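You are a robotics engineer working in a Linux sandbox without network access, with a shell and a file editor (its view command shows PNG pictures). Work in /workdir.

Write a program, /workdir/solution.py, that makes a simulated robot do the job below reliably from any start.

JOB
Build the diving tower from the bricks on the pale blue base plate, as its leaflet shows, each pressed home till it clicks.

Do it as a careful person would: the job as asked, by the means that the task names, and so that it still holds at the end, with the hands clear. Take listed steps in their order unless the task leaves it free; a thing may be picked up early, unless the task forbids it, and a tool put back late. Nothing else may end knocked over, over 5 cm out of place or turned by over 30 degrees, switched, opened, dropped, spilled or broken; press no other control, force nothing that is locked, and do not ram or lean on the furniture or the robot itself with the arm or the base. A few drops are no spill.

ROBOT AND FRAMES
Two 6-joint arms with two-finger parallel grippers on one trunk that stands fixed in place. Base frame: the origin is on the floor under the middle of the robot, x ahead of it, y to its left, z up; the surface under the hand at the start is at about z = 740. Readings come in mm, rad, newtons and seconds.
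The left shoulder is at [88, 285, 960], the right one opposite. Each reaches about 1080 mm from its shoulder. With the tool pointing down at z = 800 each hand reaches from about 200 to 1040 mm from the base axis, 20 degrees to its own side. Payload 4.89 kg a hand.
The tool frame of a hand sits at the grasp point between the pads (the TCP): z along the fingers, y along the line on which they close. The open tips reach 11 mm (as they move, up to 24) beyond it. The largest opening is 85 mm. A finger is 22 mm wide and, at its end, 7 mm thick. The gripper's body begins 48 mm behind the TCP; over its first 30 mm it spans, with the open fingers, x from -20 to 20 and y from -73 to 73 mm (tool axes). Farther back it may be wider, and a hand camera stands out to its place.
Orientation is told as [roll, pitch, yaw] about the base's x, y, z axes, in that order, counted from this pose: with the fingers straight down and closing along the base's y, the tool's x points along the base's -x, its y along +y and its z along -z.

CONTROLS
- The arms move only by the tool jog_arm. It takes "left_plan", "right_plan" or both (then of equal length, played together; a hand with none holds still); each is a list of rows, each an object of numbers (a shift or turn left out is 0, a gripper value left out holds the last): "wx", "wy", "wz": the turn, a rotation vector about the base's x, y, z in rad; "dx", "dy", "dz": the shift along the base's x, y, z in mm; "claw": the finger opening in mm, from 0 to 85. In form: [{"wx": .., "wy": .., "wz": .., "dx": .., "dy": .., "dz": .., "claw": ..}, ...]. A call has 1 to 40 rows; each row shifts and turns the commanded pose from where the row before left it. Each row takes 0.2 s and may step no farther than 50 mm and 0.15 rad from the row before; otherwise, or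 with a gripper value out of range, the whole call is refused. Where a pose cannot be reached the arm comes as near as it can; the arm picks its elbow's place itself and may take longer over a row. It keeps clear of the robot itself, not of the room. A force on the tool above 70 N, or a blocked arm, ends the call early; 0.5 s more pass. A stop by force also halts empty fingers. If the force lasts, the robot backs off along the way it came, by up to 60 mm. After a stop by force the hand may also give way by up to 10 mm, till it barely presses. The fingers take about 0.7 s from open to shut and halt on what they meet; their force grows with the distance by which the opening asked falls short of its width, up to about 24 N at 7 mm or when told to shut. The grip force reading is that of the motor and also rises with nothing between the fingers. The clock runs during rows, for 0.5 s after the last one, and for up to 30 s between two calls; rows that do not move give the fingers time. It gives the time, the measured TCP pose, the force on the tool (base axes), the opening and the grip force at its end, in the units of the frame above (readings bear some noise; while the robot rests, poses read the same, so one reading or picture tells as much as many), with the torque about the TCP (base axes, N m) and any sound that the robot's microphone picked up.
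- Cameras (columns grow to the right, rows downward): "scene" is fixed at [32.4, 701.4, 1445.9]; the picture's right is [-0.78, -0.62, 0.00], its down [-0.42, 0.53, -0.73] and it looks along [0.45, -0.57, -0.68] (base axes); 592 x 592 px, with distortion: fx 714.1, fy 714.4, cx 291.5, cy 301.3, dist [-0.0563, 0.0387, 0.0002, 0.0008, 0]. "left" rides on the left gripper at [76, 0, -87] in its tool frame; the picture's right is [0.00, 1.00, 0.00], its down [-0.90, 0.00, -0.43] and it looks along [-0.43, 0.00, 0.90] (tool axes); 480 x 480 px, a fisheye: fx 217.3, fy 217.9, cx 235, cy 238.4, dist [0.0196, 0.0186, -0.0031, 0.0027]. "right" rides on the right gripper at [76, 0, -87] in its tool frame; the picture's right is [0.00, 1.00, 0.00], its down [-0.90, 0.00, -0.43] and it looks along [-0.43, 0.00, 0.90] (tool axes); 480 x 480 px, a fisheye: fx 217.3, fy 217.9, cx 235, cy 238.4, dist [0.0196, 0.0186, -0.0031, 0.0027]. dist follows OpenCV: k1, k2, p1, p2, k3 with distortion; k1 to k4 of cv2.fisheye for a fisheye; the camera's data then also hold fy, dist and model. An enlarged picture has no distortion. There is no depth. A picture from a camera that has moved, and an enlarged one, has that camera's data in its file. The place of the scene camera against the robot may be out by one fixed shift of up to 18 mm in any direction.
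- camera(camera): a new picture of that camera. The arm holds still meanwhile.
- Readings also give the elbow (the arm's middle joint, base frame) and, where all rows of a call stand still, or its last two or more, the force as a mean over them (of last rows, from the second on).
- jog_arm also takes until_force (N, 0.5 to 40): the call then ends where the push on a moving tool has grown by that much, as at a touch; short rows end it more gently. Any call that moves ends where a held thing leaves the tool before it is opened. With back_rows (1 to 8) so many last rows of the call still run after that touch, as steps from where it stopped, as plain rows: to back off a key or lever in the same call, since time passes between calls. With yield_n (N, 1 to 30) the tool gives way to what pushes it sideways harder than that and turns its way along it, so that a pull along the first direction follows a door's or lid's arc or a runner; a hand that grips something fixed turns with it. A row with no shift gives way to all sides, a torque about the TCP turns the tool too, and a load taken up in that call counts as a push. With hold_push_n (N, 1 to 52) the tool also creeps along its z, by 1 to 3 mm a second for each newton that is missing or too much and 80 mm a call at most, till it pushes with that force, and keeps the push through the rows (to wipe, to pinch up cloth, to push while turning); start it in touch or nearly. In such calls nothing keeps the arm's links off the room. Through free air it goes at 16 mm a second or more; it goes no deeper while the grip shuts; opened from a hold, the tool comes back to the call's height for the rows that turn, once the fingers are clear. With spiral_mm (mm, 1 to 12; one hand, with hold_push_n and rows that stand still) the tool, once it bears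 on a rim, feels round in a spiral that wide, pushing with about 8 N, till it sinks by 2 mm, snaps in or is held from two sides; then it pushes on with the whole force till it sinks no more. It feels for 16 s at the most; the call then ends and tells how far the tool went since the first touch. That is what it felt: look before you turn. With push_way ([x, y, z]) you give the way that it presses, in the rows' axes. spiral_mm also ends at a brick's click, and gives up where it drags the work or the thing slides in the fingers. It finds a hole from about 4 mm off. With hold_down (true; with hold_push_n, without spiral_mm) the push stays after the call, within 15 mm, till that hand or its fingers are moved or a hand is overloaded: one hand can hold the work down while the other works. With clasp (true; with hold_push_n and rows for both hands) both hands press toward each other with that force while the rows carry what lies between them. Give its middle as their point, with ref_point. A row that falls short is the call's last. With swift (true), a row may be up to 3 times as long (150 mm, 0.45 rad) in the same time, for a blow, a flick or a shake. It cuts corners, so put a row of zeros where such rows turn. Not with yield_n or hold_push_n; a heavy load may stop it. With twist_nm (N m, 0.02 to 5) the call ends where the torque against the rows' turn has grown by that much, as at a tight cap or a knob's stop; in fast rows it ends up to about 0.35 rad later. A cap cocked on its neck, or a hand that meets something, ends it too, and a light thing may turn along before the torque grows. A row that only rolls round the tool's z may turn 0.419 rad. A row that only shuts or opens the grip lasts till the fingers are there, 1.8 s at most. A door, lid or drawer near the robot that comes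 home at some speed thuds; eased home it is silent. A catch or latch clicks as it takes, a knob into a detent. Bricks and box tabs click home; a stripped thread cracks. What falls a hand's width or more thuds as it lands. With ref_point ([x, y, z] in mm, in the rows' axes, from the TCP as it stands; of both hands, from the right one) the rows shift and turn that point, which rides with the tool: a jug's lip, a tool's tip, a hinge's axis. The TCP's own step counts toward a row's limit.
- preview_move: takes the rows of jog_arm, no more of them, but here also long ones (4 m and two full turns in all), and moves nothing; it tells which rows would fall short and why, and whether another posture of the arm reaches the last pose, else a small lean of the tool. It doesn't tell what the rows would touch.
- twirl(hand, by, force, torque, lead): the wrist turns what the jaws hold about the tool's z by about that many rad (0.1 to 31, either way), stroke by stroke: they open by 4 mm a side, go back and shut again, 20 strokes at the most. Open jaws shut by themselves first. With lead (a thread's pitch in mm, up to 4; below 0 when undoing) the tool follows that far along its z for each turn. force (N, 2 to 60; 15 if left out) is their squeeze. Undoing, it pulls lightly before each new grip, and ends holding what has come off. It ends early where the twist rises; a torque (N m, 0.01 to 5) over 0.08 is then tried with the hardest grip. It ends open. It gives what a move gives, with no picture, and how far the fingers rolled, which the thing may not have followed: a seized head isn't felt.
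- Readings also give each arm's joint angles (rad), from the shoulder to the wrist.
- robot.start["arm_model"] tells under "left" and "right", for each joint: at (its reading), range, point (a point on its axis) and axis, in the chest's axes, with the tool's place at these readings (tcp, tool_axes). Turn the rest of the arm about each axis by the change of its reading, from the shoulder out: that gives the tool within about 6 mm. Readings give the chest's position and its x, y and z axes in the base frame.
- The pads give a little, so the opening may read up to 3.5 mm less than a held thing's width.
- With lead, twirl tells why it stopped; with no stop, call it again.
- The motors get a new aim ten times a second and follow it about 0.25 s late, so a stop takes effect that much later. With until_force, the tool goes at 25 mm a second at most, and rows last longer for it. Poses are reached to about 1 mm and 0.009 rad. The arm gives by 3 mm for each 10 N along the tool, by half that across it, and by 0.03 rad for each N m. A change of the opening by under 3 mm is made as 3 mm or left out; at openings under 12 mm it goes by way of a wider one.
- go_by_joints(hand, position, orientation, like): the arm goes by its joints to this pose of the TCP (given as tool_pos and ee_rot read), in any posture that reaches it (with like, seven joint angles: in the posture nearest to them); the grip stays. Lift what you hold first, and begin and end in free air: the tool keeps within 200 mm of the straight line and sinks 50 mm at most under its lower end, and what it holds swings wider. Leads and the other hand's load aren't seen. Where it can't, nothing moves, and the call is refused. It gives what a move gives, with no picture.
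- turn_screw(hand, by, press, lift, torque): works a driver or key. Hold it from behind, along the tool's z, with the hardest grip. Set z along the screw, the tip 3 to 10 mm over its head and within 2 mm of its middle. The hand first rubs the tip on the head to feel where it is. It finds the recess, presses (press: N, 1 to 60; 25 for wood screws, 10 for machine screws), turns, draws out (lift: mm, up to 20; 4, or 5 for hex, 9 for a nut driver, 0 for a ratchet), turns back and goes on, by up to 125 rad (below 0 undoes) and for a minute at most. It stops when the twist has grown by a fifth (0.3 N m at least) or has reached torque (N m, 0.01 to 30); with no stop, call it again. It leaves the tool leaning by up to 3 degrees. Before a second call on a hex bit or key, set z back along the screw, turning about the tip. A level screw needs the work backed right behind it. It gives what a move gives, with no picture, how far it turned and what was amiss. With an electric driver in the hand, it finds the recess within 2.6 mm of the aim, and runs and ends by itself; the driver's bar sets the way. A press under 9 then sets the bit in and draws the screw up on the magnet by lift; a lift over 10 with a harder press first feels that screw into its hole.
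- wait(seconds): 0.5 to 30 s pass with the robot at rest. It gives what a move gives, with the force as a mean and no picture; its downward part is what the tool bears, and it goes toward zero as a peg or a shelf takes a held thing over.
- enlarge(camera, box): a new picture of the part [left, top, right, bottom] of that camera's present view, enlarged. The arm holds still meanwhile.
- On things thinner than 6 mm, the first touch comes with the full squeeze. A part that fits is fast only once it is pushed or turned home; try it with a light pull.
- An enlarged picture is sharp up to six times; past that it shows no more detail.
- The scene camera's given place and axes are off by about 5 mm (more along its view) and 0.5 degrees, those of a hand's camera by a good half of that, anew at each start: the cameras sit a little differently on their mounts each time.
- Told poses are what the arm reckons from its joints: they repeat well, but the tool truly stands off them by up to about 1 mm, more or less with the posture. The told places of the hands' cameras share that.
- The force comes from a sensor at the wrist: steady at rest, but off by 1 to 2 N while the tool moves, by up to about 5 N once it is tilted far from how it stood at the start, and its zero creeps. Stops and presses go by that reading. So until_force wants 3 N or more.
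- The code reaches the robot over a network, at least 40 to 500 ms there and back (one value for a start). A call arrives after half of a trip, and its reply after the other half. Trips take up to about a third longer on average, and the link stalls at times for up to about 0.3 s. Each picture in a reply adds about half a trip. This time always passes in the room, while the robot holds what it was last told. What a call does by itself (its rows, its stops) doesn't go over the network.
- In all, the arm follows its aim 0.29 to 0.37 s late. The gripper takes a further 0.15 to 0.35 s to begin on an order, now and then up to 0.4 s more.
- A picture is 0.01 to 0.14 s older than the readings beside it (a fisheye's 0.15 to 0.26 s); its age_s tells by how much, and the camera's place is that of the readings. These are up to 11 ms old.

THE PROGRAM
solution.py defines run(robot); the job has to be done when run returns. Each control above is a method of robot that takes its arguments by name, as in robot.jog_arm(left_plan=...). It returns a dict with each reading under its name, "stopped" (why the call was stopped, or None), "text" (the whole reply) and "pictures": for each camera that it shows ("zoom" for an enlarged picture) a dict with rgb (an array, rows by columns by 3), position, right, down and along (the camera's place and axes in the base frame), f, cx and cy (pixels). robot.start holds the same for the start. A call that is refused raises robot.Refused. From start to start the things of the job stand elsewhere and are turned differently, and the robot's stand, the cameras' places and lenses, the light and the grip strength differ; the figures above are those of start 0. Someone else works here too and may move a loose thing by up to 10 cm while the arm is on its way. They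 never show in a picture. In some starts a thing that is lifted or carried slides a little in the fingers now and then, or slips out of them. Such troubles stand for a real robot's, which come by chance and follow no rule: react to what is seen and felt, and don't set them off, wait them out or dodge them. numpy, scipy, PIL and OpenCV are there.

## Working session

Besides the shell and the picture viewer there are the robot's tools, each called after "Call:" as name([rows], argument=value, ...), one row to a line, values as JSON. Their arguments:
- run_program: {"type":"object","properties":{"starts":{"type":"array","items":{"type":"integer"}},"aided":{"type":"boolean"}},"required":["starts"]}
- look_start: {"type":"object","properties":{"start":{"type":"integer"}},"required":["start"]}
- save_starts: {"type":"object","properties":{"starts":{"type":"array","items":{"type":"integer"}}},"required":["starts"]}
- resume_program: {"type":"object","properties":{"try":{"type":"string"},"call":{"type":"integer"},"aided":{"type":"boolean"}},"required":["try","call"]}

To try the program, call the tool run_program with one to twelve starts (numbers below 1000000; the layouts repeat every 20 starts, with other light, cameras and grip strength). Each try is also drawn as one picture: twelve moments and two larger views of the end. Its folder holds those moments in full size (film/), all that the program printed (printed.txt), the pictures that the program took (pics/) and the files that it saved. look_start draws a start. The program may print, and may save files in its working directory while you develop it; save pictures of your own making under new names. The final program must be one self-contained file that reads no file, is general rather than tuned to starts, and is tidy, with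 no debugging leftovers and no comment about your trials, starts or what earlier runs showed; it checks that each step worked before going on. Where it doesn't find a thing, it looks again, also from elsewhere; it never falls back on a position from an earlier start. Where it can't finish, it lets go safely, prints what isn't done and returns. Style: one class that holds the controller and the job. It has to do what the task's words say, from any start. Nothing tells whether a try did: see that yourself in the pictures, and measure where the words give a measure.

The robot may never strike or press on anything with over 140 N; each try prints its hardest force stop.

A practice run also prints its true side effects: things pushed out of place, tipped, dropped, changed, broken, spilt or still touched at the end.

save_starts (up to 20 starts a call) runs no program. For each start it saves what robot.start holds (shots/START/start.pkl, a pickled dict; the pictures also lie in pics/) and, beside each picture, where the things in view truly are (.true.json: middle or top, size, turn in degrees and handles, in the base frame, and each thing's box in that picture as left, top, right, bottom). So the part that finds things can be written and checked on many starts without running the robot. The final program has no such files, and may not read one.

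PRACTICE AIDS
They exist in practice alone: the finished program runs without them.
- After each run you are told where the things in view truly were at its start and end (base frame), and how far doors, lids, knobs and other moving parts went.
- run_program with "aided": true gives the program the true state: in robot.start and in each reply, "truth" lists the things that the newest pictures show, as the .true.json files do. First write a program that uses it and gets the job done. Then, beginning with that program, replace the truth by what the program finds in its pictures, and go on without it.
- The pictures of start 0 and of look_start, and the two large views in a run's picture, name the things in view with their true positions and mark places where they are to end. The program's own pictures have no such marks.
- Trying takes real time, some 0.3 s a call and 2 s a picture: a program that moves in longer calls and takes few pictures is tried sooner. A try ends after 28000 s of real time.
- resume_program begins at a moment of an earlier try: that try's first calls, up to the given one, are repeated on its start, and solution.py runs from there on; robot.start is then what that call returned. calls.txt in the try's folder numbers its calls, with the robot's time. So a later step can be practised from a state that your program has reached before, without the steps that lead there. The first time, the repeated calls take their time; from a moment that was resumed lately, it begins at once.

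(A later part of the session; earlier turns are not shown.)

```bash
cd /workdir/dev; sed -n 1,520p part2.py
```

```text
# ---------------------------------------------------------------- controller and job

class TowerBuilder:
    """Works with one arm at a time. What goes wrong on the way raises RuntimeError and is tried anew."""

    def __init__(self, robot):
        start = robot.start
        self.robot, self.readings = robot, dict(start)
        self.base = {hand: np.add(start["arm_model"][hand]["point"][0], start["chest position"])[:2] for hand in SIDES}
        self.mount = {hand: inverse(self.pose(hand)) @ camera_pose(start["pictures"][hand]) for hand in SIDES}
        self.mount_score = dict.fromkeys(SIDES, 0.0)
        self.hand, self.parked = "left", set()
        self.plate, self.built = None, 0
        self.loose, self.held, self.offered, self.lost = [], None, None, None
        self.clicked, self.setbacks, self.barred, self.vain_surveys = False, [], [], 0

    def call(self, control, **arguments):
        """Works a control, keeps its readings and listens for pieces that click home or pop off."""
        reply = getattr(self.robot, control)(**arguments)
        self.readings.update(reply)
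        for sound in re.findall("click|pop", str(reply.get("heard"))):
            self.clicked = sound == "click"
        return reply

    # ---- moving

    def pose(self, hand=None):
        hand = hand or self.hand
        return frame(self.readings[f"{hand}_tool_pos"], Rotation.from_euler("xyz", self.readings[f"{hand}_ee_rot"]).as_rotvec())

    def width(self):
        return float(np.clip(self.readings[f"{self.hand}_width"], 0, 85))

    def load(self):
        return self.readings[f"{self.hand}_wrist_force"][2]

    def jog(self, rows, **options):
        """Plays rows and tells why they stopped early, if they did."""
        stopped = None
        while rows and not stopped:
            stopped = self.call("jog_arm", **{f"{self.hand}_plan": rows[:40]}, **options)["stopped"]
            rows = rows[40:]
        if self.held and "left the tool" in str(stopped):
            self.call("wait", seconds=1)
        if self.held and self.width() < 8:
            self.lost = self.give_up_held()
            raise RuntimeError(f"the {self.lost.colour} {self.lost.shape} slipped out of the fingers")
        return stopped

    def give_up_held(self):
        """The held piece as a loose one, at the place where the hand has it."""
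        piece, self.held = Record(colour=self.held.colour, shape=self.held.shape, pose=self.pose() @ self.held.pose), None
        return piece

    def set_opening(self, width):
        self.jog([{"claw": float(np.clip(width, 0, 85))}])

    def rows_through(self, goals, pace):
        rows, last = [], self.pose()
        for goal in goals:
            change = np.r_[goal[:3, 3] - last[:3, 3], turn_between(last, goal)]
            count = int(max(norm(change[:3]) / pace, norm(change[3:]) / 0.003 / pace)) + 1
            rows += [dict(zip(("dx", "dy", "dz", "wx", "wy", "wz"), (change / count).tolist())) for _ in range(count)]
            last = goal
        return rows

    def move(self, *goals, claw=None, pace=48):
        """Goes straight from pose to pose through free air, and comes to rest."""
        rows = self.rows_through(goals, pace) + [{"dz": 0.0}]
        if claw is not None and abs(claw - self.width()) > 2:
            rows[0]["claw"] = float(min(claw, 85))
        stopped = self.jog(rows)
        if stopped:
            raise RuntimeError(f"the {self.hand} arm was stopped: {stopped}")

    def feel(self, *goals, pace=5):
        """Goes slowly from pose to pose till the hand meets something; tells how far it stayed short."""
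        self.jog(self.rows_through(goals, pace) + [{"dz": 0.0}], until_force=4.5)
        return norm(self.pose()[:3, 3] - goals[-1][:3, 3])

    def wrist(self, hand, pose):
        """The wrist's distance from the arm's base, the arm's bearing, and the hand's turn against it."""
        way = apply(pose, (0, 0, WRIST))[:2] - self.base[hand]
        bearing = np.arctan2(way[1], way[0]) + SIDES[hand] * np.arcsin(min(WRIST_OFFSET / norm(way), 1))
        return norm(way), bearing, wrap(heading(pose) - bearing)

    def strain(self, hand, pose):
        """What speaks against a pose for an arm. A leaning hand must leave the wrist's joints well over the table."""
        radius, bearing, twist = self.wrist(hand, pose)
        outward = pose[:2, 2] @ (np.cos(bearing), np.sin(bearing))
        lowest = apply(pose, (0, 0, WRIST))[2] + WRIST_LINK * min(0, outward / np.hypot(outward, pose[2, 2]))
        if not NEAR < radius < FAR or abs(twist) > TWIST or lowest < TABLE + 120 or self.is_barred(hand, pose):
            return np.inf
        return max(0, radius - 760, 380 - radius) / 15 + 3 * max(0, abs(twist) - 1.8) + max(0, TABLE + 160 - lowest) / 3

    def is_barred(self, hand, pose):
        return any(hand == arm and norm(other[:3, 3] - pose[:3, 3]) < 10 and norm(turn_between(other, pose)) < 0.12
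                   for arm, other in self.barred)

    def reaches(self, hand, pose):
        """Whether an arm gets to a pose without meeting the robot itself. Only the arm at work can be asked."""
        if hand == self.hand:
            rows = self.rows_through(self.route(pose, TABLE + 160)[1::2] + [lifted(pose, 50), pose], 1000)
            if "last pose" in self.call("preview_move", **{f"{hand}_plan": rows})["text"]:
                self.barred.append((hand, pose))
        return not self.is_barred(hand, pose)

    def in_range(self, pose, farthest=FAR):
        """The pose, shifted into the range of the arm at work."""
        way = apply(pose, (0, 0, WRIST))[:2] - self.base[self.hand]
        return frame(np.r_[way * (np.clip(norm(way), NEAR, farthest) / norm(way) - 1), 0]) @ pose

    def route(self, goal, level):
        """Poses that lead from over the hand to over the goal, no lower than a level, within the wrist's turn."""
        ends = np.array([np.r_[pose[:2, 3], max(pose[2, 3], level), turn_between(spin(heading(pose)), pose),
                               self.wrist(self.hand, pose)[2]] for pose in (self.pose(), goal)])
        change = ends[1] - ends[0]
        count = int(max(norm(change[:3]) / 36, (norm(change[3:]) + norm(change[:2]) / 500) / 0.13)) + 2
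        poses = [self.in_range(frame(v[:3], v[3:6])) for v in np.linspace(*ends, count)]
        return [pose @ spin(self.wrist(self.hand, pose)[1] + twist) for pose, twist in zip(poses, np.linspace(*ends[:, 6], count))]

    def obstacles(self, pose, without=None):
        """What stands about. The leaflet is taken to begin just behind the board, or behind the place worked at."""
        things = [(piece_model(piece.shape), piece.pose) for piece in self.loose if piece is not without]
        if self.plate is not None:
            things += [(piece_model(STEPS[i][1]), self.plate @ seat(i)) for i in range(self.built)]
            things.append((leaflet_model(), frame((max(self.plate[0, 3] + 170, pose[0, 3] + 28), self.plate[1, 3], TABLE))))
        return things

    def gap(self, pose, width, obstacles):
        """The narrowest gap round the hand and what it holds."""
        gap = clearance(gripper_model(round(width)), pose, obstacles)
        return min(gap, clearance(piece_model(self.held.shape), pose @ self.held.pose, obstacles)) if self.held else gap

    def travel(self, goal, claw=None):
        """Goes up, across as low as is safe, and down to the goal. Fingers that hold something stay shut."""
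        claw = None if self.held else claw
        width = max(self.width(), claw or 0)
        obstacles = self.obstacles(max(self.pose(), goal, key=lambda pose: pose[0, 3])) + [(table_model(), frame((500, 0, TABLE)))]
        route = self.route(goal, TABLE + 75)
        needs = np.array([next((h for h in range(0, 240, 12) if self.gap(lifted(pose, h), width, obstacles) > 14), 240) for pose in route])
        steps_away = abs(np.arange(len(route))[:, None] - np.arange(len(route)))
        route = [lifted(pose, h) for pose, h in zip(route, (needs - 20 * (steps_away - 2).clip(0)).max(1))]
        if route[0][2, 3] > self.pose()[2, 3] + 2:
            self.move(route[0], pace=35)
        self.move(*route[1:], claw=claw)
        for _ in range(2):
            if norm(self.pose()[:3, 3] - goal[:3, 3]) > 3:
                self.move(goal, pace=25)
        if norm(self.pose()[:3, 3] - goal[:3, 3]) > 6:
            raise RuntimeError(f"the {self.hand} arm fell short of a pose")

    def park(self, hand):
        if hand not in self.parked:
            self.hand = hand
            self.travel(frame((self.base[hand][0] + 420, self.base[hand][1], TABLE + 560)), 85)
            self.parked.add(hand)

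    def use(self, hand):
        """Sets an arm to work, with the other one out of its way."""
        self.park("left" if hand == "right" else "right")
        self.parked.discard(hand)
        self.hand = hand

    # ---- seeing

    def look(self, centre, radius):
        """An enlarged view of a place from the hand's camera."""
        hand, lens = self.pose(), self.robot.start["pictures"][self.hand]
        camera = hand @ self.mount[self.hand]
        ring = [(radius * np.cos(t), radius * np.sin(t), 0) for t in np.arange(8) * np.pi / 4]
        pixels = project(lens, camera, np.add(centre, ring))
        size = np.array(lens["rgb"].shape[1::-1])
        half = np.clip(np.ptp(pixels, axis=0).max() / 2, 25, 150)
        middle = np.clip((pixels.min(0) + pixels.max(0)) / 2, half, size - half)
        box = [int(v) for v in (*(middle - half), *(middle + half))]
        picture = self.call("enlarge", camera=self.hand, box=box)["pictures"]["zoom"]
        return make_view(picture, camera, moved_planes(hand, gripper_model(round(self.width())).sight))

    def calibrate(self):
        """Finds where the camera truly sits on the hand, from its view of the open fingers."""
        if self.mount_score[self.hand] > 0.8 or self.width() < 83:
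            return
        hand = self.pose()
        view = self.look(apply(hand, (0, 0, 5)), 62)
        view.blockers = []
        found = best_fit(view, pad_model(), [hand @ frame(shift) for shift in product((-6, 0, 6), repeat=3)],
                         reaches=(3, 2, 1.5, 1, 0.7, 0.5, 0.4, 0.3), slack=(8, 8, 8, 1e-3, 1e-3, 1e-3))
        if found.score > max(self.mount_score[self.hand], 0.5):
            self.mount[self.hand] = inverse(found.pose) @ hand @ self.mount[self.hand]
            self.mount_score[self.hand] = found.score

    def note(self, piece):
        """Enters a piece into the list of loose ones, in place of whatever was thought to lie there."""
        centre = centre_of(piece)
        if distance(apply(inverse(self.plate), [centre]), tower_model(self.built).solids)[0] > 1.5:
            self.loose = [other for other in self.loose if norm(centre_of(other) - centre) > 20] + [piece]

    def accounted_for(self, points):
        """Which points lie at the studs of known loose pieces."""
        studs = [apply(piece.pose, piece_model(piece.shape).studs)[:, :2] for piece in self.loose]
        return cKDTree(np.vstack(studs + [(0, 0)])).query(points[:, :2])[0] < 9

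    def scan(self, centre, radius):
        """Looks over an area and takes a closer look at all studs in it that aren't accounted for."""
        built_on = apply(self.plate, tower_model(self.built).studs)
        for group in stud_groups(self.look(centre, radius), TABLE + 22, built_on):
            spot = group.points.mean(0)
            if self.accounted_for(group.points).mean() > 0.7 or spot[0] > self.plate[0, 3] + 340:
                continue
            view = self.look(spot, 45 + norm(group.points - spot).max() / 2)
            near = [other for other in stud_groups(view, TABLE + 22, built_on) if norm(other.points - spot).min() < 20]
            piece = recognise(view, near[0] if near else group)
            if piece:
                self.note(piece)

    def spots(self, centre, radius):
        """Free places on which a piece may lie: on the table and on top of what is built."""
        steps = np.arange(-radius, radius, 2.5)
        ground = np.array(list(product(centre[0] + steps, centre[1] + steps, (self.plate[2, 3] - 3,))))
        studs = apply(self.plate, tower_model(self.built).studs)
        spots = [ground[distance(apply(inverse(self.plate), ground + (0, 0, 6)), tower_model(0).body) > 0]]
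        for level in np.unique(tower_model(self.built).studs[:, 2]):
            tops = studs[tower_model(self.built).studs[:, 2] == level]
            near = cKDTree(tops[:, :2]).query(ground[:, :2])[0] < 12
            spots.append(ground[near] + (0, 0, level + 3))
        spots = np.vstack(spots)
        return spots[~self.accounted_for(spots)]

    def scan_closely(self, centre, radius):
        """Searches an area for the outlines of the missing pieces, whichever way up they lie."""
        view = self.look(centre, radius)
        for colour, shape in self.missing():
            piece = hunt(view, colour, shape, self.spots(centre, radius))
            if piece.score > 0.35:
                place = centre_of(piece)
                piece = hunt(self.look(place, piece_model(shape).size[0] / 2 + 25), colour, shape, self.spots(place, 15))
            if piece.score > 0.5:
                self.note(piece)

    def overlook(self, x, y, turn=0.0, height=290):
        """Brings the nearer arm's camera high over a place; an arm that holds a piece stays at work."""
        if not self.held:
            self.use("left" if y >= 0 else "right")
        self.travel(self.in_range(frame((x, y, TABLE + height), (0, 0, turn)), 780), 85)
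        self.calibrate()

    def search_plate(self):
        """Finds the base plate, first near where it was or in front of the robot."""
        x, y = (520, 40) if self.plate is None else self.plate[:2, 3]
        for dx, dy in ((0, 0), (180, 0), (0, 200), (0, -200), (180, 200), (180, -200), (-160, 100), (-160, -100)):
            self.overlook(x + dx + 20, y + dy)
            for ahead in (0, 110, -110):
                found = find_plate(self.look((x + dx + ahead, y + dy, TABLE + 15), 170), self.built)
                if found.score > 0.25:
                    found = find_plate(self.look(found.pose[:3, 3], 105), self.built)
                if found.score > 0.5:
                    self.plate = found.pose
                    return
        raise RuntimeError("the base plate isn't to be seen")

    def missing(self):
        """The colours and shapes that are still needed and not known to lie anywhere."""
        return Counter(step[:2] for step in STEPS[self.built:]) - Counter((piece.colour, piece.shape) for piece in self.loose)

    def survey(self):
        """Looks over the table round the base plate, from one place after another, till all pieces are found."""
        x, y = self.plate[:2, 3]
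        for dx, turn, lanes in ((20, 0, (130, 400, -130, -400)), (70, 0.4, (-520, -260, 0, 260, 520)), (-40, -0.4, (400, 130, -130, -400))):
            for dy in lanes:
                if not self.missing():
                    return
                self.overlook(x + dx, y + dy, turn, 260)
                for scan, ahead in product((self.scan, self.scan_closely) if turn else (self.scan,), (-110, 125)):
                    if self.missing():
                        scan((x + ahead, y + dy, TABLE + 15), 165)
        self.vain_surveys += bool(self.missing())

    def measure(self, piece, pose):
        """The piece's pose, if it is seen about where it is thought to be."""
        model = piece_model(piece.shape)
        view = self.look(apply(pose, model.centre), model.size[0] / 2 + 18)
        found = best_fit(view, model, rocked(pose, model, 0.15), enough=0.68)
        if found.score < 0.6:
            guesses = [nudged(view, model, lifted(guess, height)) for guess in rocked(pose, model, 0.3) for height in (0, -6, 6)]
            found = best_fit(view, model, [found.pose] + guesses, enough=0.68)
        if found.score < 0.45 or norm(turn_between(pose, found.pose)) > 0.8:
            return None
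        if apart(model, found.pose, pose) > 2 and colour_of(view, model, found.pose) == "blue":
            return None
        return climb_grid(view, model, found).pose if found.score < 0.68 else found.pose

    def track(self, piece):
        """Looks whether a loose piece still lies where it did, and tells how far it has moved."""
        before, pose = piece.pose, self.measure(piece, piece.pose)
        if pose is None:
            self.loose, self.lost = [other for other in self.loose if other is not piece], piece
            raise RuntimeError(f"the {piece.colour} {piece.shape} isn't where it was last seen")
        piece.pose = pose
        return apart(piece_model(piece.shape), before, pose)

    def search_near(self, place):
        """Searches round a place, from two sides if need be."""
        for turn in (0.0, -0.9 * SIDES[self.hand]):
            if self.missing():
                self.travel(self.in_range(frame((*place[:2], TABLE + 240), (0, 0, turn)), 800), 85)
            for scan, (dx, dy) in product((self.scan, self.scan_closely), ((0, 0), (-70, -80), (-70, 80), (70, -80), (70, 80))):
                if self.missing():
                    scan((place[0] + dx, place[1] + dy, TABLE + 15), 125)

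    def track_held(self):
        """Measures how the piece sits between the fingers. One that isn't seen to sit well is laid down again."""
        hand = self.pose()
        pose = self.measure(self.held, hand @ self.held.pose)
        if pose is not None:
            self.held.pose = inverse(hand) @ pose
        if pose is None or abs(self.width() - self.held.grip.width) > 3.5:
            self.held.doubts += 1
            raise RuntimeError(f"the {self.held.colour} {self.held.shape} isn't seen to sit well in the hand")

    def track_tower(self, cover, thorough=False):
        """Measures the base plate and what is built on it; cover is a piece's shape and pose that hide some of it."""
        model, blockers = tower_model(self.built), moved_planes(cover[1], piece_model(cover[0]).solids)
        view = self.look(apply(self.plate, seat(self.built)[:3, 3] * (0.6, 0.6, 0.5)), 85)
        options = dict(slack=(10, 10, 4, 0.015, 0.015, 0.2), blockers=blockers)
        found = fit(view, model, nudged(view, model, self.plate, blockers), **options)
        if found.score < 0.55:
            guesses = [nudged(view, model, lifted(self.plate, height) @ spin(turn), blockers)
                       for height, turn in product((0, -4, 4), (0, -0.04, 0.04, -0.08, 0.08))]
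            found = best_fit(view, model, [found.pose] + guesses, enough=0.6, **options)
        if thorough or apart(piece_model("base plate"), found.pose, self.plate) > 3:
            found = climb_grid(view, model, found, **options)
        if found.score < 0.45:
            self.search_plate()
            raise RuntimeError("the base plate wasn't where it was last seen")
        self.plate = found.pose

    # ---- planning

    def best_setting(self, hand, grip, width, index, obstacles, check=None):
        """The best way round to put a piece on its seat, held with the hand at a pose in the piece's frame."""
        options = []
        for turn in symmetries(STEPS[index][1]):
            pose = self.plate @ seat(index) @ turn @ grip
            off_centre = norm(apply(turn @ grip, (0, 0, -tip_reach(width)))[:2] - bearing_point(index)[:2])
            options.append(Record(turn=turn, pose=pose, cost=self.strain(hand, pose) + 0.5 * off_centre))
        gripper = gripper_model(round(width + 4))
        return cheapest(options, lambda option: crowding(min(clearance(gripper, lifted(option.pose, height), obstacles) for height in (0, 20))), check)

    def choose_end(self):
        """The base plate is the same from both ends; the tower goes to the one that suits the arms."""
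        def cost(plate):
            self.plate, total = plate, 0.0
            for index, step in enumerate(STEPS):
                obstacles = self.obstacles(plate) + [(piece_model(STEPS[i][1]), plate @ seat(i)) for i in range(index)]
                for hand in SIDES:
                    options = [Record(grip=grip, cost=grip.cost) for grip in grips(step[1]) if grip.cost < 10]
                    best = cheapest(options, lambda option: getattr(
                        self.best_setting(hand, option.grip.pose, option.grip.width, index, obstacles), "cost", np.inf))
                    total += min(best.cost, 60) if best else 60
            return total

        self.plate = min((self.plate, self.plate @ spin(np.pi)), key=cost)

    def best_take(self, pieces, onward=True):
        """The best of all ways to pick up one of some pieces. One that leads on to the seat is much preferred."""
        def to_seat(option, obstacles):
            setting = onward and option.grip.rest is None and self.best_setting(
                option.hand, option.grip.pose, option.grip.width, self.built, obstacles)
            return min(setting.cost, 80) if setting else 80 + 0.5 * norm(option.grip.pose[:2, 3])

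        def surcharge(option):
            obstacles, costs = self.obstacles(option.pose, option.piece), {}
            for margin in (14, 9, 5):
                gripper = gripper_model(round(option.grip.width + margin))
                above = apply(option.pose, gripper.tips)[:, 2].min() - TABLE
                costs[margin] = crowding(clearance(gripper, option.pose, obstacles)) + 14 - margin + 3 * max(0, -above)
            option.opening = option.grip.width + min(costs, key=costs.get)
            return min(costs.values()) + to_seat(option, self.obstacles(self.plate, option.piece)) - to_seat(option, ())

        options = []
        for piece in pieces:
            upright = tilt_of(piece.pose) < UPRIGHT
            for grip, hand in product(grips(piece.shape) if upright else righting_grips(piece.shape, piece.pose[2, :3]), SIDES):
                option = Record(piece=piece, hand=hand, grip=grip, pose=piece.pose @ grip.pose)
                failed = sum(20 for tried in self.setbacks if norm(tried[:3, 3] - option.pose[:3, 3]) < 10
                             and abs(tried[:3, 1] @ option.pose[:3, 1]) > 0.9)
                option.cost = grip.cost + self.strain(hand, option.pose) + 3 * (hand != self.hand) + failed
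                if np.isfinite(option.cost):
                    option.cost += to_seat(option, ()) + 0.6 * abs(wrap(heading(option.pose) - heading(self.pose(hand))))
                    options.append(option)
        return cheapest(options, surcharge, lambda option: self.reaches(option.hand, option.pose))

    def plan(self):
        """What to pick up next: the step's piece, or else a neighbour that is in its way."""
        wanted = [piece for piece in self.loose if (piece.colour, piece.shape) == STEPS[self.built][:2]]
        if not wanted:
            raise RuntimeError("no {} {} is to be seen".format(*STEPS[self.built][:2]))
        on_plate = [piece for piece in self.loose if (abs(apply(inverse(self.plate), centre_of(piece))[:2]) < (90, 58)).all()]
        plan = next((self.best_take([piece], any(piece is other for other in wanted)) for piece in on_plate), None) or self.best_take(wanted)
        if plan is None:
            others = [piece for piece in self.loose if piece is not wanted[0]]
            plan = self.best_take(sorted(others, key=lambda piece: norm(piece.pose[:2, 3] - wanted[0].pose[:2, 3]))[:1], False)
        if plan is None:
            raise RuntimeError("the {} {} can't be gripped".format(*STEPS[self.built][:2]))
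        return plan

    # ---- handling

    def fetch(self):
        """Goes to the next piece and, if it still lies as the plan has it, picks it up."""
        if STEPS[self.built][:2] not in [(piece.colour, piece.shape) for piece in self.loose]:
            self.survey()
        first = self.plan()
        if first.hand != self.hand:
            self.use(first.hand)
            return
        self.travel(backed(first.pose, 65), first.opening)
        self.track(first.piece)
        for other in self.loose:
            if other is not first.piece and clearance(piece_model(first.piece.shape), first.piece.pose, [(piece_model(other.shape), other.pose)]) < 35:
                pose = self.measure(other, other.pose)
                other.pose = other.pose if pose is None else pose
        plan = self.plan()
        if plan.piece is first.piece and plan.hand == first.hand:
            self.travel(backed(plan.pose, 32), plan.opening)
            if self.track(plan.piece) < 4:
                self.take(plan.piece, plan.grip, plan.opening)

    def take(self, piece, grip, opening):
        goal = piece.pose @ grip.pose
        self.setbacks.append(goal)
        short = self.feel(backed(goal, 26), backed(goal, 5))
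        short = short + 5 if short > 3 else self.feel(goal, pace=2.5)
        if short > min(0.5 * piece_model(piece.shape).size[2], 7):
            self.move(backed(self.pose(), 40), pace=20)
            raise RuntimeError(f"the fingers met something beside the {piece.colour} {piece.shape}")
        self.set_opening(0)
        if abs(self.width() - grip.width) > 3.5:
            self.set_opening(opening)
            self.move(backed(self.pose(), 40), pace=20)
            raise RuntimeError(f"the fingers didn't close on the {piece.colour} {piece.shape}")
        self.setbacks.pop()
        self.loose = [other for other in self.loose if other is not piece]
        self.held = Record(colour=piece.colour, shape=piece.shape, pose=inverse(self.pose()) @ piece.pose, grip=grip, doubts=0)
        self.clicked = False
        self.move(lifted(self.pose(), 35), pace=15)
        self.track_held()

    def release(self):
        """Lets go, draws the hand back and gives the piece as it was left."""
        piece = self.give_up_held()
        self.set_opening(self.width() + 5)
        self.move(backed(self.pose(), 12), lifted(backed(self.pose(), 12), 28), pace=14)
        return piece

    def put_aside(self):
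        """Lays the held piece on a free spot near the base plate, within easy reach of both arms."""
        options, rest = [], np.eye(4) if self.held.grip.rest is None else self.held.grip.rest
        for dx, dy, turn in product(range(-90, 91, 45), range(-280, 281, 40), np.arange(12) * np.pi / 6):
            place = frame(self.plate[:3, 3] + (dx, dy, 0), (0, 0, turn))
            pose = place @ rest @ inverse(self.held.pose)
            both = sum(min(self.strain(hand, frame(place[:3, 3] + (0, 0, 30))), 40) for hand in SIDES)
            options.append(Record(pose=pose, cost=self.strain(self.hand, pose) + both + max(0, abs(dy) - 130) / 10))
        obstacles = self.obstacles(self.plate) + [(piece_model("base plate"), self.plate)]
        spot = cheapest(options, lambda option: 0.5 * crowding(self.gap(option.pose, self.width() + 14, obstacles) / 3 - 3),
                        lambda option: self.reaches(self.hand, option.pose))
        if spot is None:
            raise RuntimeError("there is no free spot to lay a piece on")
        self.travel(lifted(spot.pose, 35))
        self.feel(lifted(spot.pose, 4))
        self.feel(lifted(spot.pose, -9), pace=2)
        piece = self.release()
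        if tilt_of(piece.pose) < 0.2:
            self.note(piece)
        else:
            self.lost = piece

    def press(self, forces):
        """From a touch, pushes straight down, harder and harder till it clicks or the grip slides, and takes the load off."""
        touch = self.pose()[2, 3]
        for force in forces:
            if self.clicked or touch - self.pose()[2, 3] > 6:
                break
            x, y, z = self.readings[f"{self.hand}_wrist_force"]
            row = {"dx": x / STIFFNESS / 6, "dy": y / STIFFNESS / 6, "dz": -float(np.clip((force - z) / STIFFNESS + 1, 1, 9)) / 3}
            if self.jog([row] * 3 + [{"dz": 0.0}]):
                break
        for _ in range(4):
            x, y, z = self.readings[f"{self.hand}_wrist_force"]
            if z > 5:
                self.jog([{"dx": x / STIFFNESS / 6, "dy": y / STIFFNESS / 6, "dz": (z - 2) / STIFFNESS / 2.4}] * 2)

    def line_up(self, over_seat):
        """Brings the held piece to just over its seat, as exactly as the arm's smallest steps allow."""
        corners = piece_model(self.held.shape).corners * (1, 1, 0)
        for number in range(7):
            self.track_held()
            self.track_tower((self.held.shape, self.pose() @ self.held.pose))
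            hand, goal = self.pose(), over_seat(8)
            errors = (apply(goal @ self.held.pose, corners) - apply(hand @ self.held.pose, corners))[:, :2]
            turn = turn_between(hand, goal)
            if norm(errors).max() < 0.5 + 0.06 * number and norm(turn) < 0.02:
                return
            turn[abs(turn) < 0.007] = 0
            middle = apply(hand @ self.held.pose, (0, 0, 0))
            shift = np.r_[errors.mean(0) * (0.7 if norm(errors.mean(0)) < 1.5 else 1), goal[2, 3] - hand[2, 3]]
            self.move(frame(middle + shift, turn) @ frame(-middle) @ hand, pace=10)

    def place(self):
        """Brings the held piece over its seat, presses it on as far as the grip allows, and lets go."""
        index, obstacles = self.built, self.obstacles(self.plate)
        due = (self.held.colour, self.held.shape) == STEPS[index][:2] and self.held.grip.rest is None and self.held.doubts < 2
        setting = due and self.best_setting(self.hand, inverse(self.held.pose), self.width(), index, obstacles,
                                            lambda option: self.reaches(self.hand, option.pose))
        if not setting:
            self.put_aside()
            return
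```

```bash
cd /workdir/dev; sed -n 255,395p part1.py
```

```text
    if model.size[2] > PLATE:
        turns += [(np.pi / 2, 0, 0)] + [(0, -np.pi / 2, 0)] * (shape != "2x2 brick")
    if shape == "slope":
        turns += [(-np.pi / 2, 0, 0), (0, np.pi - np.arctan2(BRICK + STUD - SLOPE_LIP, 1.5 * PITCH - STUD_RIMS[1]), 0)]
    return [laid(model, frame(turn=turn)) for turn in turns]


@lru_cache(None)
def grips(shape):
    """The ways to hold an upright piece: the hand's pose in the piece's frame, and what speaks against it."""
    length, breadth, height = piece_model(shape).size
    tips = 4.5 if shape == "slope" else 8.0 if height > PLATE else 1.8
    room = int(length / 2 - 10) // 4
    options = []
    for quarter, shift, lean in product(range(4), range(-4 * room, 4 * room + 1, 4), (0, -0.2, 0.2, -0.38, 0.38)):
        if quarter % 2 == 0 or (shift == 0 and length < 70 and shape != "slope"):
            width = length if quarter % 2 else breadth
            pose = frame((shift, 0, tips + 11 * abs(np.sin(lean)))) @ spin(quarter * np.pi / 2) @ frame(turn=(0, lean, 0))
            cost = 50 * abs(lean) + 5 * (width > breadth)
            options.append(Record(pose=backed(pose, tip_reach(width)), width=width, cost=cost, rest=None))
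    return options


def best_hold(model, hand, width, verticals):
    """Where a hand that is turned so holds most of a piece, clear of the table with each of some verticals.

    Gives the hand's pose in the piece's frame and the area held.
    """
    across = np.array(list(product(np.arange(-50, 51, 2.5), (0,), np.arange(-50, 51, 2.5))))
    places = model.centre + apply(hand, across)
    skin = gripper_model(round(width)).skin + (0, 0, tip_reach(width))
    for up in verticals:
        lowest = (apply(hand, skin) @ up - np.minimum(1.5 + 0.12 * skin[:, 2], 10)).min()
        places = places[places @ up + lowest > (model.skin @ up).min()]
    places = places[distance(places, model.solids) < 6]
    local = (model.skin - places[:, None]) @ hand[:3, :3]
    places = places[~((abs(local[..., 0]) < 21) & (local[..., 2] > 38)).any(1)]
    pads = apply(hand, [(x, y, z) for y in (1 - width / 2, width / 2 - 1) for x in range(-9, 10, 2) for z in range(1, 20, 2)])
    areas = 4 * (distance((places[:, None] + pads).reshape(-1, 3), model.body) < 0).reshape(-1, 2, 100).all(1).sum(1)
    return (backed(frame(places[areas.argmax()]) @ hand, tip_reach(width)), areas.max()) if len(places) else (None, 0)


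def righting_grips(shape, up):
    """The ways to hold a tumbled piece, each with a pose to lay it down in, upright or nearer to it.

    up is the vertical in the piece's frame. The hand leans one way to take the piece and the other to lay it down.
    """
    model, options = piece_model(shape), []
    for axis, side, way in product((0, 1), (1, -1), (1, -1)):
        if abs(up[axis]) > 0.4 or model.size[axis] > 70:
            continue
        closing, level = side * np.eye(3)[axis], np.eye(4)
        ahead = np.cross(closing, up) / norm(np.cross(closing, up))
        level[:3, :3] = np.column_stack([ahead, closing, np.cross(ahead, closing)])
        due = way * np.arctan2(level[2, 0], level[2, 2]) % (2 * np.pi)
        for turn, lean in product({0, min(due, np.pi / 2), min(due, 1.92)} if due < 3.5 else (), np.arange(0, 1.1, 0.13)):
            if turn - lean < 1.3:
                rest = inverse(level @ frame(turn=(0, way * turn, 0)))
                pose, area = best_hold(model, level @ frame(turn=(0, way * lean, 0)), model.size[axis], (up, rest[2, :3]))
                if area > 18:
                    cost = 70 * (due - turn) + 10 * (lean ** 2 + (turn - lean) ** 2) + 600 / area
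                    options.append(Record(pose=pose, width=model.size[axis], cost=cost, rest=laid(model, rest)))
    return options


def symmetries(shape):
    count = {"slope": 1, "2x2 brick": 4}.get(shape, 2)
    return [spin(2 * np.pi * k / count) for k in range(count)]


def bearing_point(index):
    """The middle of the part of a step's piece that has studs under it, in its seat's frame."""
    return np.array([(SHAPES[STEPS[index][1]][0] - STEPS[index][5]) * PITCH / 2, 0, 0])


def centre_of(piece):
    return apply(piece.pose, piece_model(piece.shape).centre)


def cheapest(options, surcharge, check=None):
    """The option of the lowest finite cost that passes a check. Surcharge and check are asked only where they matter."""
    queue = [(option.cost, number, False) for number, option in enumerate(options)]
    heapq.heapify(queue)
    while queue and queue[0][0] < np.inf:
        cost, number, settled = heapq.heappop(queue)
        if not settled:
            heapq.heappush(queue, (cost + surcharge(options[number]), number, True))
        elif check is None or check(options[number]):
            options[number].cost = cost
            return options[number]
    return None


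def crowding(gap):
    """What speaks against a narrow gap."""
    return 3 * max(0, 5 - gap) + 0.3 * max(0, 12 - gap) if gap > 0.3 else np.inf


def clearance(model, pose, obstacles):
    """The narrowest gap between a model at a pose and obstacles, given as (model, pose) pairs."""
    gap = 50.0
    for other, place in obstacles:
        if norm(place[:2, 3] - pose[:2, 3]) < 130 + 150 * norm(pose[:2, 2]) + abs(other.skin[:, :2]).max():
            into = inverse(place) @ pose
            gap = min(gap, distance(apply(into, model.skin), other.solids).min(),
                      distance(apply(inverse(into), other.skin), model.solids).min())
    return gap


# ---------------------------------------------------------------- vision

def camera_pose(picture):
    pose = np.eye(4)
    pose[:3] = np.column_stack([picture[key] for key in ("right", "down", "along", "position")])
    return pose


def project(lens, camera, points):
    """The pixels at which a camera sees points."""
    seen = (points - camera[:3, 3]) @ camera[:3, :3]
    if lens.get("model") == "fisheye":
        radius = norm(seen[..., :2]) + 1e-9
        angle = np.arctan2(radius, seen[..., 2])
        scale = angle * (1 + sum(k * angle ** (2 * i + 2) for i, k in enumerate(lens["dist"]))) / radius
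    else:
        scale = 1 / np.maximum(seen[..., 2], 1e-3)
    return seen[..., :2] * scale[..., None] * [lens["f"], lens.get("fy", lens["f"])] + [lens["cx"], lens["cy"]]


def gradients(rgb, blur):
    logged = np.log(cv2.GaussianBlur(rgb.astype(np.float32), (0, 0), blur) + 25)
    return cv2.Sobel(logged, -1, 1, 0, scale=1 / 8), cv2.Sobel(logged, -1, 0, 1, scale=1 / 8)


def make_view(picture, camera, blockers=()):
    """A picture made ready for measuring; blockers are the solids that may stand in the way."""
    gx, gy = gradients(picture["rgb"], 1.0)
    return Record(rgb=picture["rgb"], gx=gx, gy=gy, noise=float(np.median(norm(gx[::4, ::4]))), f=picture["f"],
                  camera=camera, eye=camera[:3, 3], blockers=list(blockers),
                  pixels=lambda points: project(picture, camera, points))
```

```bash
cd /workdir/dev; sed -n 520,660p part2.py; cat dbg.py x_tumble.py vw.py
```

```text
            return

        def over_seat(height):
            return lifted(self.plate @ seat(index) @ setting.turn @ inverse(self.held.pose), height)

        height = next((h for h in range(25, 130, 10) if self.gap(over_seat(h), self.width(), obstacles) > 12), 130)
        self.travel(over_seat(height))
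        self.track_held()
        self.track_tower((self.held.shape, self.pose() @ self.held.pose), thorough=True)
        if norm(over_seat(height)[:3, 3] - self.pose()[:3, 3]) > 10:
            return
        if self.feel(over_seat(height), over_seat(8), pace=10) > 3:
            self.held.doubts += 1
            self.move(lifted(self.pose(), 20), pace=15)
            raise RuntimeError("the hand met something on its way to the seat")
        self.line_up(over_seat)
        tips = apply(over_seat(0), gripper_model(round(self.width())).tips)
        on_studs = tips[:, 2].min() < self.plate[2, 3] + PLATE + STUD + 0.5
        off_centre = norm(apply(inverse(self.plate @ seat(index)), tips.mean(0))[:2] - bearing_point(index)[:2]) > 12
        self.feel(lifted(self.pose(), -9), pace=2)
        self.press((12,) if on_studs or off_centre else (22, 34))
        self.offered = self.release()

    def press_from_above(self):
        """Presses the step's piece home with the shut fingertips."""
        index, options = self.built, []
        model = piece_model(STEPS[index][1])
        top = np.r_[model.studs[0, 0] if STEPS[index][1] == "slope" else bearing_point(index)[0], 0, model.studs[0, 2] + tip_reach(0)]
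        for hand, quarter in product(SIDES, range(4)):
            pose = self.plate @ seat(index) @ frame(top) @ spin(quarter * np.pi / 2)
            turn = abs(wrap(heading(pose) - heading(self.pose(hand))))
            options.append(Record(hand=hand, pose=pose, cost=self.strain(hand, pose) + 20 * (hand != self.hand) + turn))
        obstacles = self.obstacles(self.plate)
        best = cheapest(options, lambda option: crowding(clearance(gripper_model(0), option.pose, obstacles)),
                        lambda option: self.reaches(option.hand, option.pose))
        if best is None:
            raise RuntimeError("the seat is out of reach from above")
        self.use(best.hand)
        self.travel(lifted(best.pose, 25), 0)
        self.feel(lifted(best.pose, 7))
        self.feel(lifted(best.pose, -2), pace=2.5)
        self.press((22, 34, 46, 56, 58))
        self.move(lifted(self.pose(), 15), pace=15)
        self.travel(lifted(best.pose, 45), 40)

    def misfit(self, piece):
        """How far a piece that was set on is seen to lie aside of its seat, and how far it stands proud."""
        model = piece_model(piece.shape)
        pose = self.measure(piece, piece.pose)
        if pose is None:
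            self.travel(self.in_range(lifted(self.pose(), 50)), 60)
            pose = self.measure(piece, piece.pose)
        if pose is None:
            self.offered, self.lost = None, piece
            raise RuntimeError(f"the {piece.colour} {piece.shape} isn't on its seat")
        piece.pose = pose
        self.track_tower((piece.shape, pose))
        home = min((self.plate @ seat(self.built) @ turn for turn in symmetries(piece.shape)), key=lambda other: apart(model, other, pose))
        return apart(model, home, pose, axes=2), (apply(pose, model.centre) - apply(home, model.centre))[2]

    def check_seat(self):
        """Sees whether the piece that was set on sits home; if not, presses it again or takes it for a loose one."""
        piece = self.offered
        aside, proud = self.misfit(piece)
        for _ in range(2):
            if aside < 2.5 and not (self.clicked and proud < 2):
                self.press_from_above()
                aside, proud = self.misfit(piece)
                if proud > 2.5:
                    break
        self.offered = None
        if aside < 2.5 and proud < 2:
            print("The {} {} {}.".format(piece.colour, piece.shape, "is home" if self.clicked else "sits flush, but no click was heard"))
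            self.built += 1
        else:
            self.loose.append(piece)

    def recover(self):
        """Finds a piece that has got away. One that has come to stand on its seat is left there to be pressed home."""
        piece, self.lost = self.lost, None
        self.search_near(centre_of(piece))
        self.survey()
        home = Record(shape=STEPS[self.built][1], pose=self.plate @ seat(self.built))
        for piece in self.loose:
            if (piece.colour, piece.shape) == STEPS[self.built][:2] and norm((centre_of(piece) - centre_of(home))[:2]) < 4:
                self.travel(self.in_range(frame(centre_of(home) + (0, 0, 90), (0, 0, heading(self.pose())))), 60)
                self.loose, self.offered = [other for other in self.loose if other is not piece], piece

    # ---- the job

    def advance(self):
        if self.plate is None:
            self.search_plate()
            self.survey()
            self.choose_end()
        elif self.lost:
            self.recover()
        elif self.offered:
            self.check_seat()
        elif self.held:
            self.place()
        else:
            self.fetch()

    def build(self):
        rounds, built = 0, 0
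        while self.built < len(STEPS) and rounds < 50 and self.vain_surveys < 4:
            try:
                self.advance()
            except (RuntimeError, self.robot.Refused) as trouble:
                print(f"Trying anew: {trouble}.")
            rounds, built = (rounds + 1, built) if built == self.built else (0, self.built)
        self.withdraw()
        left = ", ".join("{} {}".format(*step[:2]) for step in STEPS[self.built:])
        print(f"Not done; still to be set on: {left}." if left else "The diving tower is built.")

    def withdraw(self):
        """Lays down what is still held and takes both hands away."""
        for hand in (self.hand, *SIDES):
            try:
                if self.held:
                    self.put_aside()
                self.park(hand)
            except (RuntimeError, self.robot.Refused) as trouble:
                print(f"On the way back: {trouble}.")



def run(robot):
    TowerBuilder(robot).build()


# ======== development logging (not part of the final file)
import time as _time, pickle as _pickle
_log = open('log.txt', 'w', buffering=1); _print = print
def print(*a, **k):
    _print(*a, file=_log)
    if a and not str(a[0]).startswith(' ') and 'is home' not in str(a[0]): _print(str(a[0])[:90])
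np.set_printoptions(precision=1, suppress=True, linewidth=200)
_D = Record(n=0, views=[], t0=_time.time(), truth=None, last=None)
def _p(pose): return f"{pose[:3,3]} h{np.degrees(heading(pose)):.1f} t{np.degrees(tilt_of(pose)):.1f}"
_jog = TowerBuilder.jog
def _jog2(self, rows, **o):
    r = _jog(self, rows, **o); R = self.readings
    print(f"   jog {R['time']:.0f} {self.hand[0]} n{len(rows)} {'uf' if list(o)==['until_force'] else o or ''} {_p(self.pose())} F{np.array(R[self.hand+'_wrist_force'])} w{R[self.hand+'_width']}", ('TOUCH' if 'as much as was asked' in str(r) else 'STOP '+str(r)) if r else '', 'HEARD '+str(R.pop('heard')) if R.get('heard') else '')
    return r
TowerBuilder.jog = _jog2
_look = TowerBuilder.look
def _look2(self, c, r):
    _D.b = self; v = _look(self, c, r); _D.n += 1; v.n = _D.n; _D.last = v
    return v
TowerBuilder.look = _look2
_mv = make_view
def make_view(picture, camera, blockers=()):
    v = _mv(picture, camera, blockers)
    with open('views.pkl', 'ab') as f:
        _pickle.dump(dict(n=_D.n + 1, pic={k: x for k, x in picture.items() if k != 'rgb'}, camera=camera, blockers=blockers, truth=_D.b.readings.get('truth'), built=_D.b.built, plate=_D.b.plate, loose=[vars(p) for p in _D.b.loose]), f)
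    return v
def _wrap(name, show):
    f = getattr(TowerBuilder, name)
    def g(self, *a, **k):
        t = _time.process_time(); r = f(self, *a, **k)
        s = show(self, r, *a, **k)
        if s: print(f" {name} #{_D.n} ({_time.process_time()-t:.1f}s): {s}")
        return r
    setattr(TowerBuilder, name, g)
_bf = best_fit
def best_fit(view, model, guesses, **o):
    r = _bf(view, model, guesses, **o); view.best = r.score; return r
_fit = fit
def fit(view, model, pose, **o):
    r = _fit(view, model, pose, **o); view.top = max(getattr(view, 'top', 0), r.score); return r
_wrap('calibrate', lambda s, r: f"{s.hand} {s.mount[s.hand][:3,3]} {s.mount_score[s.hand]:.2f}")
_wrap('note', lambda s, r, p: f"{p.colour} {p.shape} {_p(p.pose)} {getattr(p,'score',0):.2f}")
_wrap('search_plate', lambda s, r: f"{_p(s.plate)} {_D.last.top:.2f}")
_wrap('choose_end', lambda s, r: _p(s.plate))
_wrap('survey', lambda s, r: f"missing {dict(s.missing())} loose {len(s.loose)}")
_wrap('measure', lambda s, r, p, pose: f"{p.colour} {p.shape} {_D.last.top:.2f} " + ('NONE ' + _p(pose) if r is None else f"{_p(r)} moved {apart(piece_model(p.shape), r, pose):.2f}"))
_wrap('track_held', lambda s, r: f"{_p(s.held.pose)}")
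def _tt(s, r, cover=None, thorough=False):
    e = ''
    if cover and s.built < len(STEPS):
        m = piece_model(cover[0]); home = min((s.plate @ seat(s.built) @ t for t in symmetries(cover[0])), key=lambda o: apart(m, o, cover[1])); d = inverse(home) @ cover[1]
        e = f" OFF {d[0,3]:.2f} {d[1,3]:.2f} {d[2,3]:.2f} rot {np.degrees(turn_between(np.eye(4), d))} apart {apart(m, home, cover[1], 2):.2f}"
    return f"{_D.last.top:.2f} {_p(s.plate)}{e}"
_wrap('track_tower', _tt)
_wrap('plan', lambda s, r: f"{r.piece.colour} {r.piece.shape} {r.hand} grip {_p(r.grip.pose)} open {r.opening} cost {r.cost:.1f}")
for _n in ('put_aside', 'press_from_above', 'search_near'): _wrap(_n, lambda s, r, *a: 'done')
_wrap('build', lambda s, r: f"real {_time.time()-_D.t0:.0f} sim {s.readings['time']}")

_press0 = TowerBuilder.press
def _press1(self, forces):
    e = 'top'
    if self.held:
        m = piece_model(self.held.shape); pose = self.pose() @ self.held.pose
        home = min((self.plate @ seat(self.built) @ t for t in symmetries(self.held.shape)), key=lambda o: apart(m, o, pose)); d = inverse(home) @ pose
        e = f"{d[0,3]:.2f} {d[1,3]:.2f} {d[2,3]:.2f} " + ' '.join(f'{v:.2f}' for v in np.degrees(turn_between(np.eye(4), d))) + f" tip {-self.held.pose[2,3]-tip_reach(self.width()):.1f}"
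    z = self.pose()[2, 3]; _press0(self, forces)
    print(f"  PRESS {self.built+2} {e} sank {z - self.pose()[2, 3]:.1f} click {self.clicked}")
TowerBuilder.press = _press1
_upd = TowerBuilder.search_near
def _sn(self, place):
    for k in range(1):
        t = self.robot.camera(camera='scene').get('truth') or []
        print('  TRUTH', [(x['name'].replace('two-by-', '')[:14], x['centre'], x['yaw'], x['tilt']) for x in t if 'two-by' in x['name'] and norm(np.array(x['centre'][:2]) - place[:2]) < 160], 'lost at', place)
    return _upd(self, place)
TowerBuilder.search_near = _sn

_hunt = hunt
def hunt(view, colour, shape, spots):
    t = _time.process_time(); r = _hunt(view, colour, shape, spots)
    print(f" hunt #{_D.n} ({_time.process_time()-t:.1f}s) {colour} {shape} spots {len(spots)} {r.score:.2f}", '' if r.pose is None else f"{centre_of(r)} up {r.pose[2,:3]} h{np.degrees(heading(r.pose)):.0f}")
    return r
_wrap('reaches', lambda s, r, hand, pose: None if r else f"NO {hand} {_p(pose)} {s.readings['text'][:200]}")

# ---- practice only: lay pieces on their sides first
def _tumbling_grips(shape, up, axis, way, turn):
    model, options = piece_model(shape), []
    for side in (1, -1):
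        closing, level = side * np.eye(3)[axis], np.eye(4)
        ahead = np.cross(closing, up) / norm(np.cross(closing, up))
        level[:3, :3] = np.column_stack([ahead, closing, np.cross(ahead, closing)])
        for lean in np.arange(0, 1.1, 0.13):
            if turn - lean < 1.3:
                rest = inverse(level @ frame(turn=(0, side * way * turn, 0)))
                pose, area = best_hold(model, level @ frame(turn=(0, side * way * lean, 0)), model.size[axis], (up, rest[2, :3]))
                if area > 18:
                    options.append(Record(pose=pose, width=model.size[axis], cost=10 * (lean ** 2 + (turn - lean) ** 2) + 600 / area, rest=laid(model, rest)))
    return options

def _tumble(b, jobs):
    global grips
    real = grips
    for colour, shape, axis, way, turn in jobs:
        try:
            piece = [p for p in b.loose if (p.colour, p.shape) == (colour, shape) and tilt_of(p.pose) < 0.5 and not hasattr(p, 'done')][0]
            grips = lambda s: _tumbling_grips(s, piece.pose[2, :3], axis, way, turn)
            for _ in range(3):
                plan = b.best_take([piece], False)
                if plan.hand == b.hand: break
                b.use(plan.hand)
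            b.travel(backed(plan.pose, 65), plan.opening); b.track(piece)
            plan = b.best_take([piece], False)
            b.travel(backed(plan.pose, 32), plan.opening); b.track(piece)
            b.take(piece, plan.grip, plan.opening)
            b.put_aside()
            grips = real
            lost, b.lost = b.lost, None
            print(' TUMBLED', colour, shape, centre_of(lost), lost.pose[2, :3])
            miss = b.missing
            b.missing = lambda: Counter({(colour, shape): 1}) if not any(norm(centre_of(p) - centre_of(lost)) < 70 and (p.colour, p.shape) == (colour, shape) and tilt_of(p.pose) > .5 for p in b.loose) else Counter()
            b.search_near(centre_of(lost))
            if b.missing(): b.loose.append(lost)
            b.missing = miss
        except (RuntimeError, AttributeError, IndexError) as e:
            print('tumble failed', colour, shape, repr(e))
            if b.held: b.put_aside()
        grips = real

_H = np.pi / 2
_JOBS = [
  [('white', '2x4 brick', 0, 1, _H), ('red', '2x4 brick', 1, 1, 1.92), ('yellow', '2x6 plate', 1, 1, 1.92), ('red', 'slope', 0, 1, _H), ('green', '2x2 brick', 1, 1, _H)],
  [('white', '2x4 brick', 1, 1, 1.92), ('red', 'slope', 1, 1, _H), ('orange', '2x3 plate', 1, 1, 1.92), ('green', 'slope', 1, -1, 1.92), ('red', '2x4 brick', 0, 1, _H)],
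]
def run(robot):
    b = TowerBuilder(robot)
    b.advance()
    _tumble(b, _JOBS[int(b.plate[1, 3] > 60)])
    b.build()
import pickle, glob, sys, numpy as np, cv2
from PIL import Image
sys.path.insert(0, '/workdir/dev')
def load(run):
    out = []
    with open(f'/workdir/runs/{run}/views.pkl', 'rb') as f:
        while True:
            try: out.append(pickle.load(f))
            except EOFError: break
    files = sorted(glob.glob(f'/workdir/runs/{run}/pics/*_zoom.png'), key=lambda p: int(p.split('/')[-1].split('_')[0]))
    for m, p in zip(out, files): m['file'] = p
    return {m['n']: m for m in out}
def view(S, m):
    pic = dict(m['pic'], rgb=np.array(Image.open(m['file']).convert('RGB')))
    return S.make_view(pic, m['camera'], m['blockers'])
def draw(S, v, items, scale=1):
    img = cv2.resize(v.rgb, None, fx=scale, fy=scale).copy()
    for model, pose, *c in items:
        e = S.visible_edges(v, model, pose, ())
        for p in v.pixels(S.apply(pose, e[:, :3])) * scale:
            cv2.circle(img, (int(round(p[0])), int(round(p[1]))), 1, c[0] if c else (255, 0, 255), -1)
    return img
def save(imgs, cols, size=520, name='/workdir/dev/m.png'):
    imgs = [cv2.resize(i, (size, size), interpolation=cv2.INTER_AREA) for i in imgs]
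    while len(imgs) % cols: imgs.append(np.zeros_like(imgs[0]))
    Image.fromarray(np.vstack([np.hstack(imgs[i:i + cols]) for i in range(0, len(imgs), cols)])).save(name)
```

```bash
cd /workdir/dev; sed -n 395,418p part1.py; ls ../runs | tail -30; grep -n "hunt\|note\|TUMBLED" ../runs/014_start33/log.txt | head -60
```

```text
def in_picture(view, points):
    pixels = view.pixels(points)
    return ((pixels > 3) & (pixels < np.array(view.rgb.shape[1::-1]) - 4)).all(-1)


def visible_edges(view, model, pose, blockers):
    eye = apply(inverse(pose), view.eye)
    rays = eye - model.edges[:, :3]
    rays /= norm(rays)[:, None]
    facing = np.maximum((rays * model.edges[:, 6:9]).sum(1), (rays * model.edges[:, 9:]).sum(1)) > 0.05
    keep = facing & in_picture(view, apply(pose, model.edges[:, :3]))
    edges, rays = model.edges[keep], rays[keep]
    if len(model.studs):
        tree = cKDTree(model.studs * [1, 1, 2])
        off_rim = tree.query(edges[:, :3] * [1, 1, 2])[0] > 4.7
        for step in (2, 4, 6):
            keep = ~off_rim | (tree.query((edges[:, :3] + step * rays + [0, 0, 1]) * [1, 1, 2])[0] > 5.6)
            edges, rays, off_rim = edges[keep], rays[keep], off_rim[keep]
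    return edges[~hidden(edges[:, :3], eye, model.body + moved_planes(inverse(pose), view.blockers + list(blockers)))]


def find_edges(view, edges, reach):
007_start23
007_start24
007_start25
007_start26
007_start27
007_start28
007_start29
008_start2
009_start20
009_start21
010_start22
010_start23
010_start24
010_start25
011_start20
012_start22
012_start23
012_start24
012_start25
012_start26
012_start27
012_start28
012_start29
012_start30
012_start31
013_start28
014_start32
014_start33
014_start34
014_start36
7: note #6 (0.0s): yellow 2x6 plate [276.  103.9 741.5] h17.6 t4.0 0.65
8: note #9 (0.0s): green 2x2 brick [308.2 191.6 744.8] h22.1 t0.6 0.80
9: note #10 (0.0s): green slope [ 261.8 -192.5  737.3] h-157.5 t1.4 0.74
10: note #11 (0.0s): yellow 2x6 plate [312.6 -30.8 745.5] h119.2 t0.9 0.75
11: note #12 (0.0s): red 2x4 brick [ 349.4 -190.9  743.6] h-18.9 t1.0 0.72
12: note #13 (0.0s): red slope [601.1 205.7 743. ] h-152.7 t16.8 0.82
13: note #16 (0.0s): red 2x4 brick [467.7 218.3 745.5] h29.9 t0.8 0.80
14: note #17 (0.0s): white 2x4 brick [600.1 123.5 744.5] h120.3 t7.1 0.72
15: note #18 (0.0s): orange 2x3 plate [607.  -38.7 741.7] h2.5 t8.0 0.77
21: note #26 (0.0s): white 2x4 brick [ 356.3 -303.4  745.7] h-25.0 t0.6 0.80
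66: TUMBLED green 2x2 brick [504.4  95.9 761.9] [ 1.  0. -0.]
70: note #36 (0.0s): orange 2x3 plate [607.5 -38.8 741.4] h2.4 t8.1 0.79
71: note #38 (0.0s): red 2x4 brick [ 381.7 -115.8  744.3] h-14.8 t0.8 0.71
72: note #42 (0.0s): orange 2x3 plate [607.2 -38.7 741.3] h2.4 t8.3 0.81
73: hunt #44 (6.7s) green 2x2 brick spots 9554 0.00 
74: hunt #45 (6.6s) green 2x2 brick spots 9812 0.00 
75: hunt #46 (6.0s) green 2x2 brick spots 9615 0.54 [504.9  94.7 754.8] up [-0.  1.  0.] h60
76: hunt #47 (0.6s) green 2x2 brick spots 144 0.74 [503.3  95.  759.7] up [-0.  1. -0.] h60
77: note #47 (0.0s): green 2x2 brick [495.   99.8 759.8] h59.6 t90.7 0.74
460: note #146 (0.0s): green 2x2 brick [ 369.9 -141.4  749.9] h-150.0 t0.1 0.00
```

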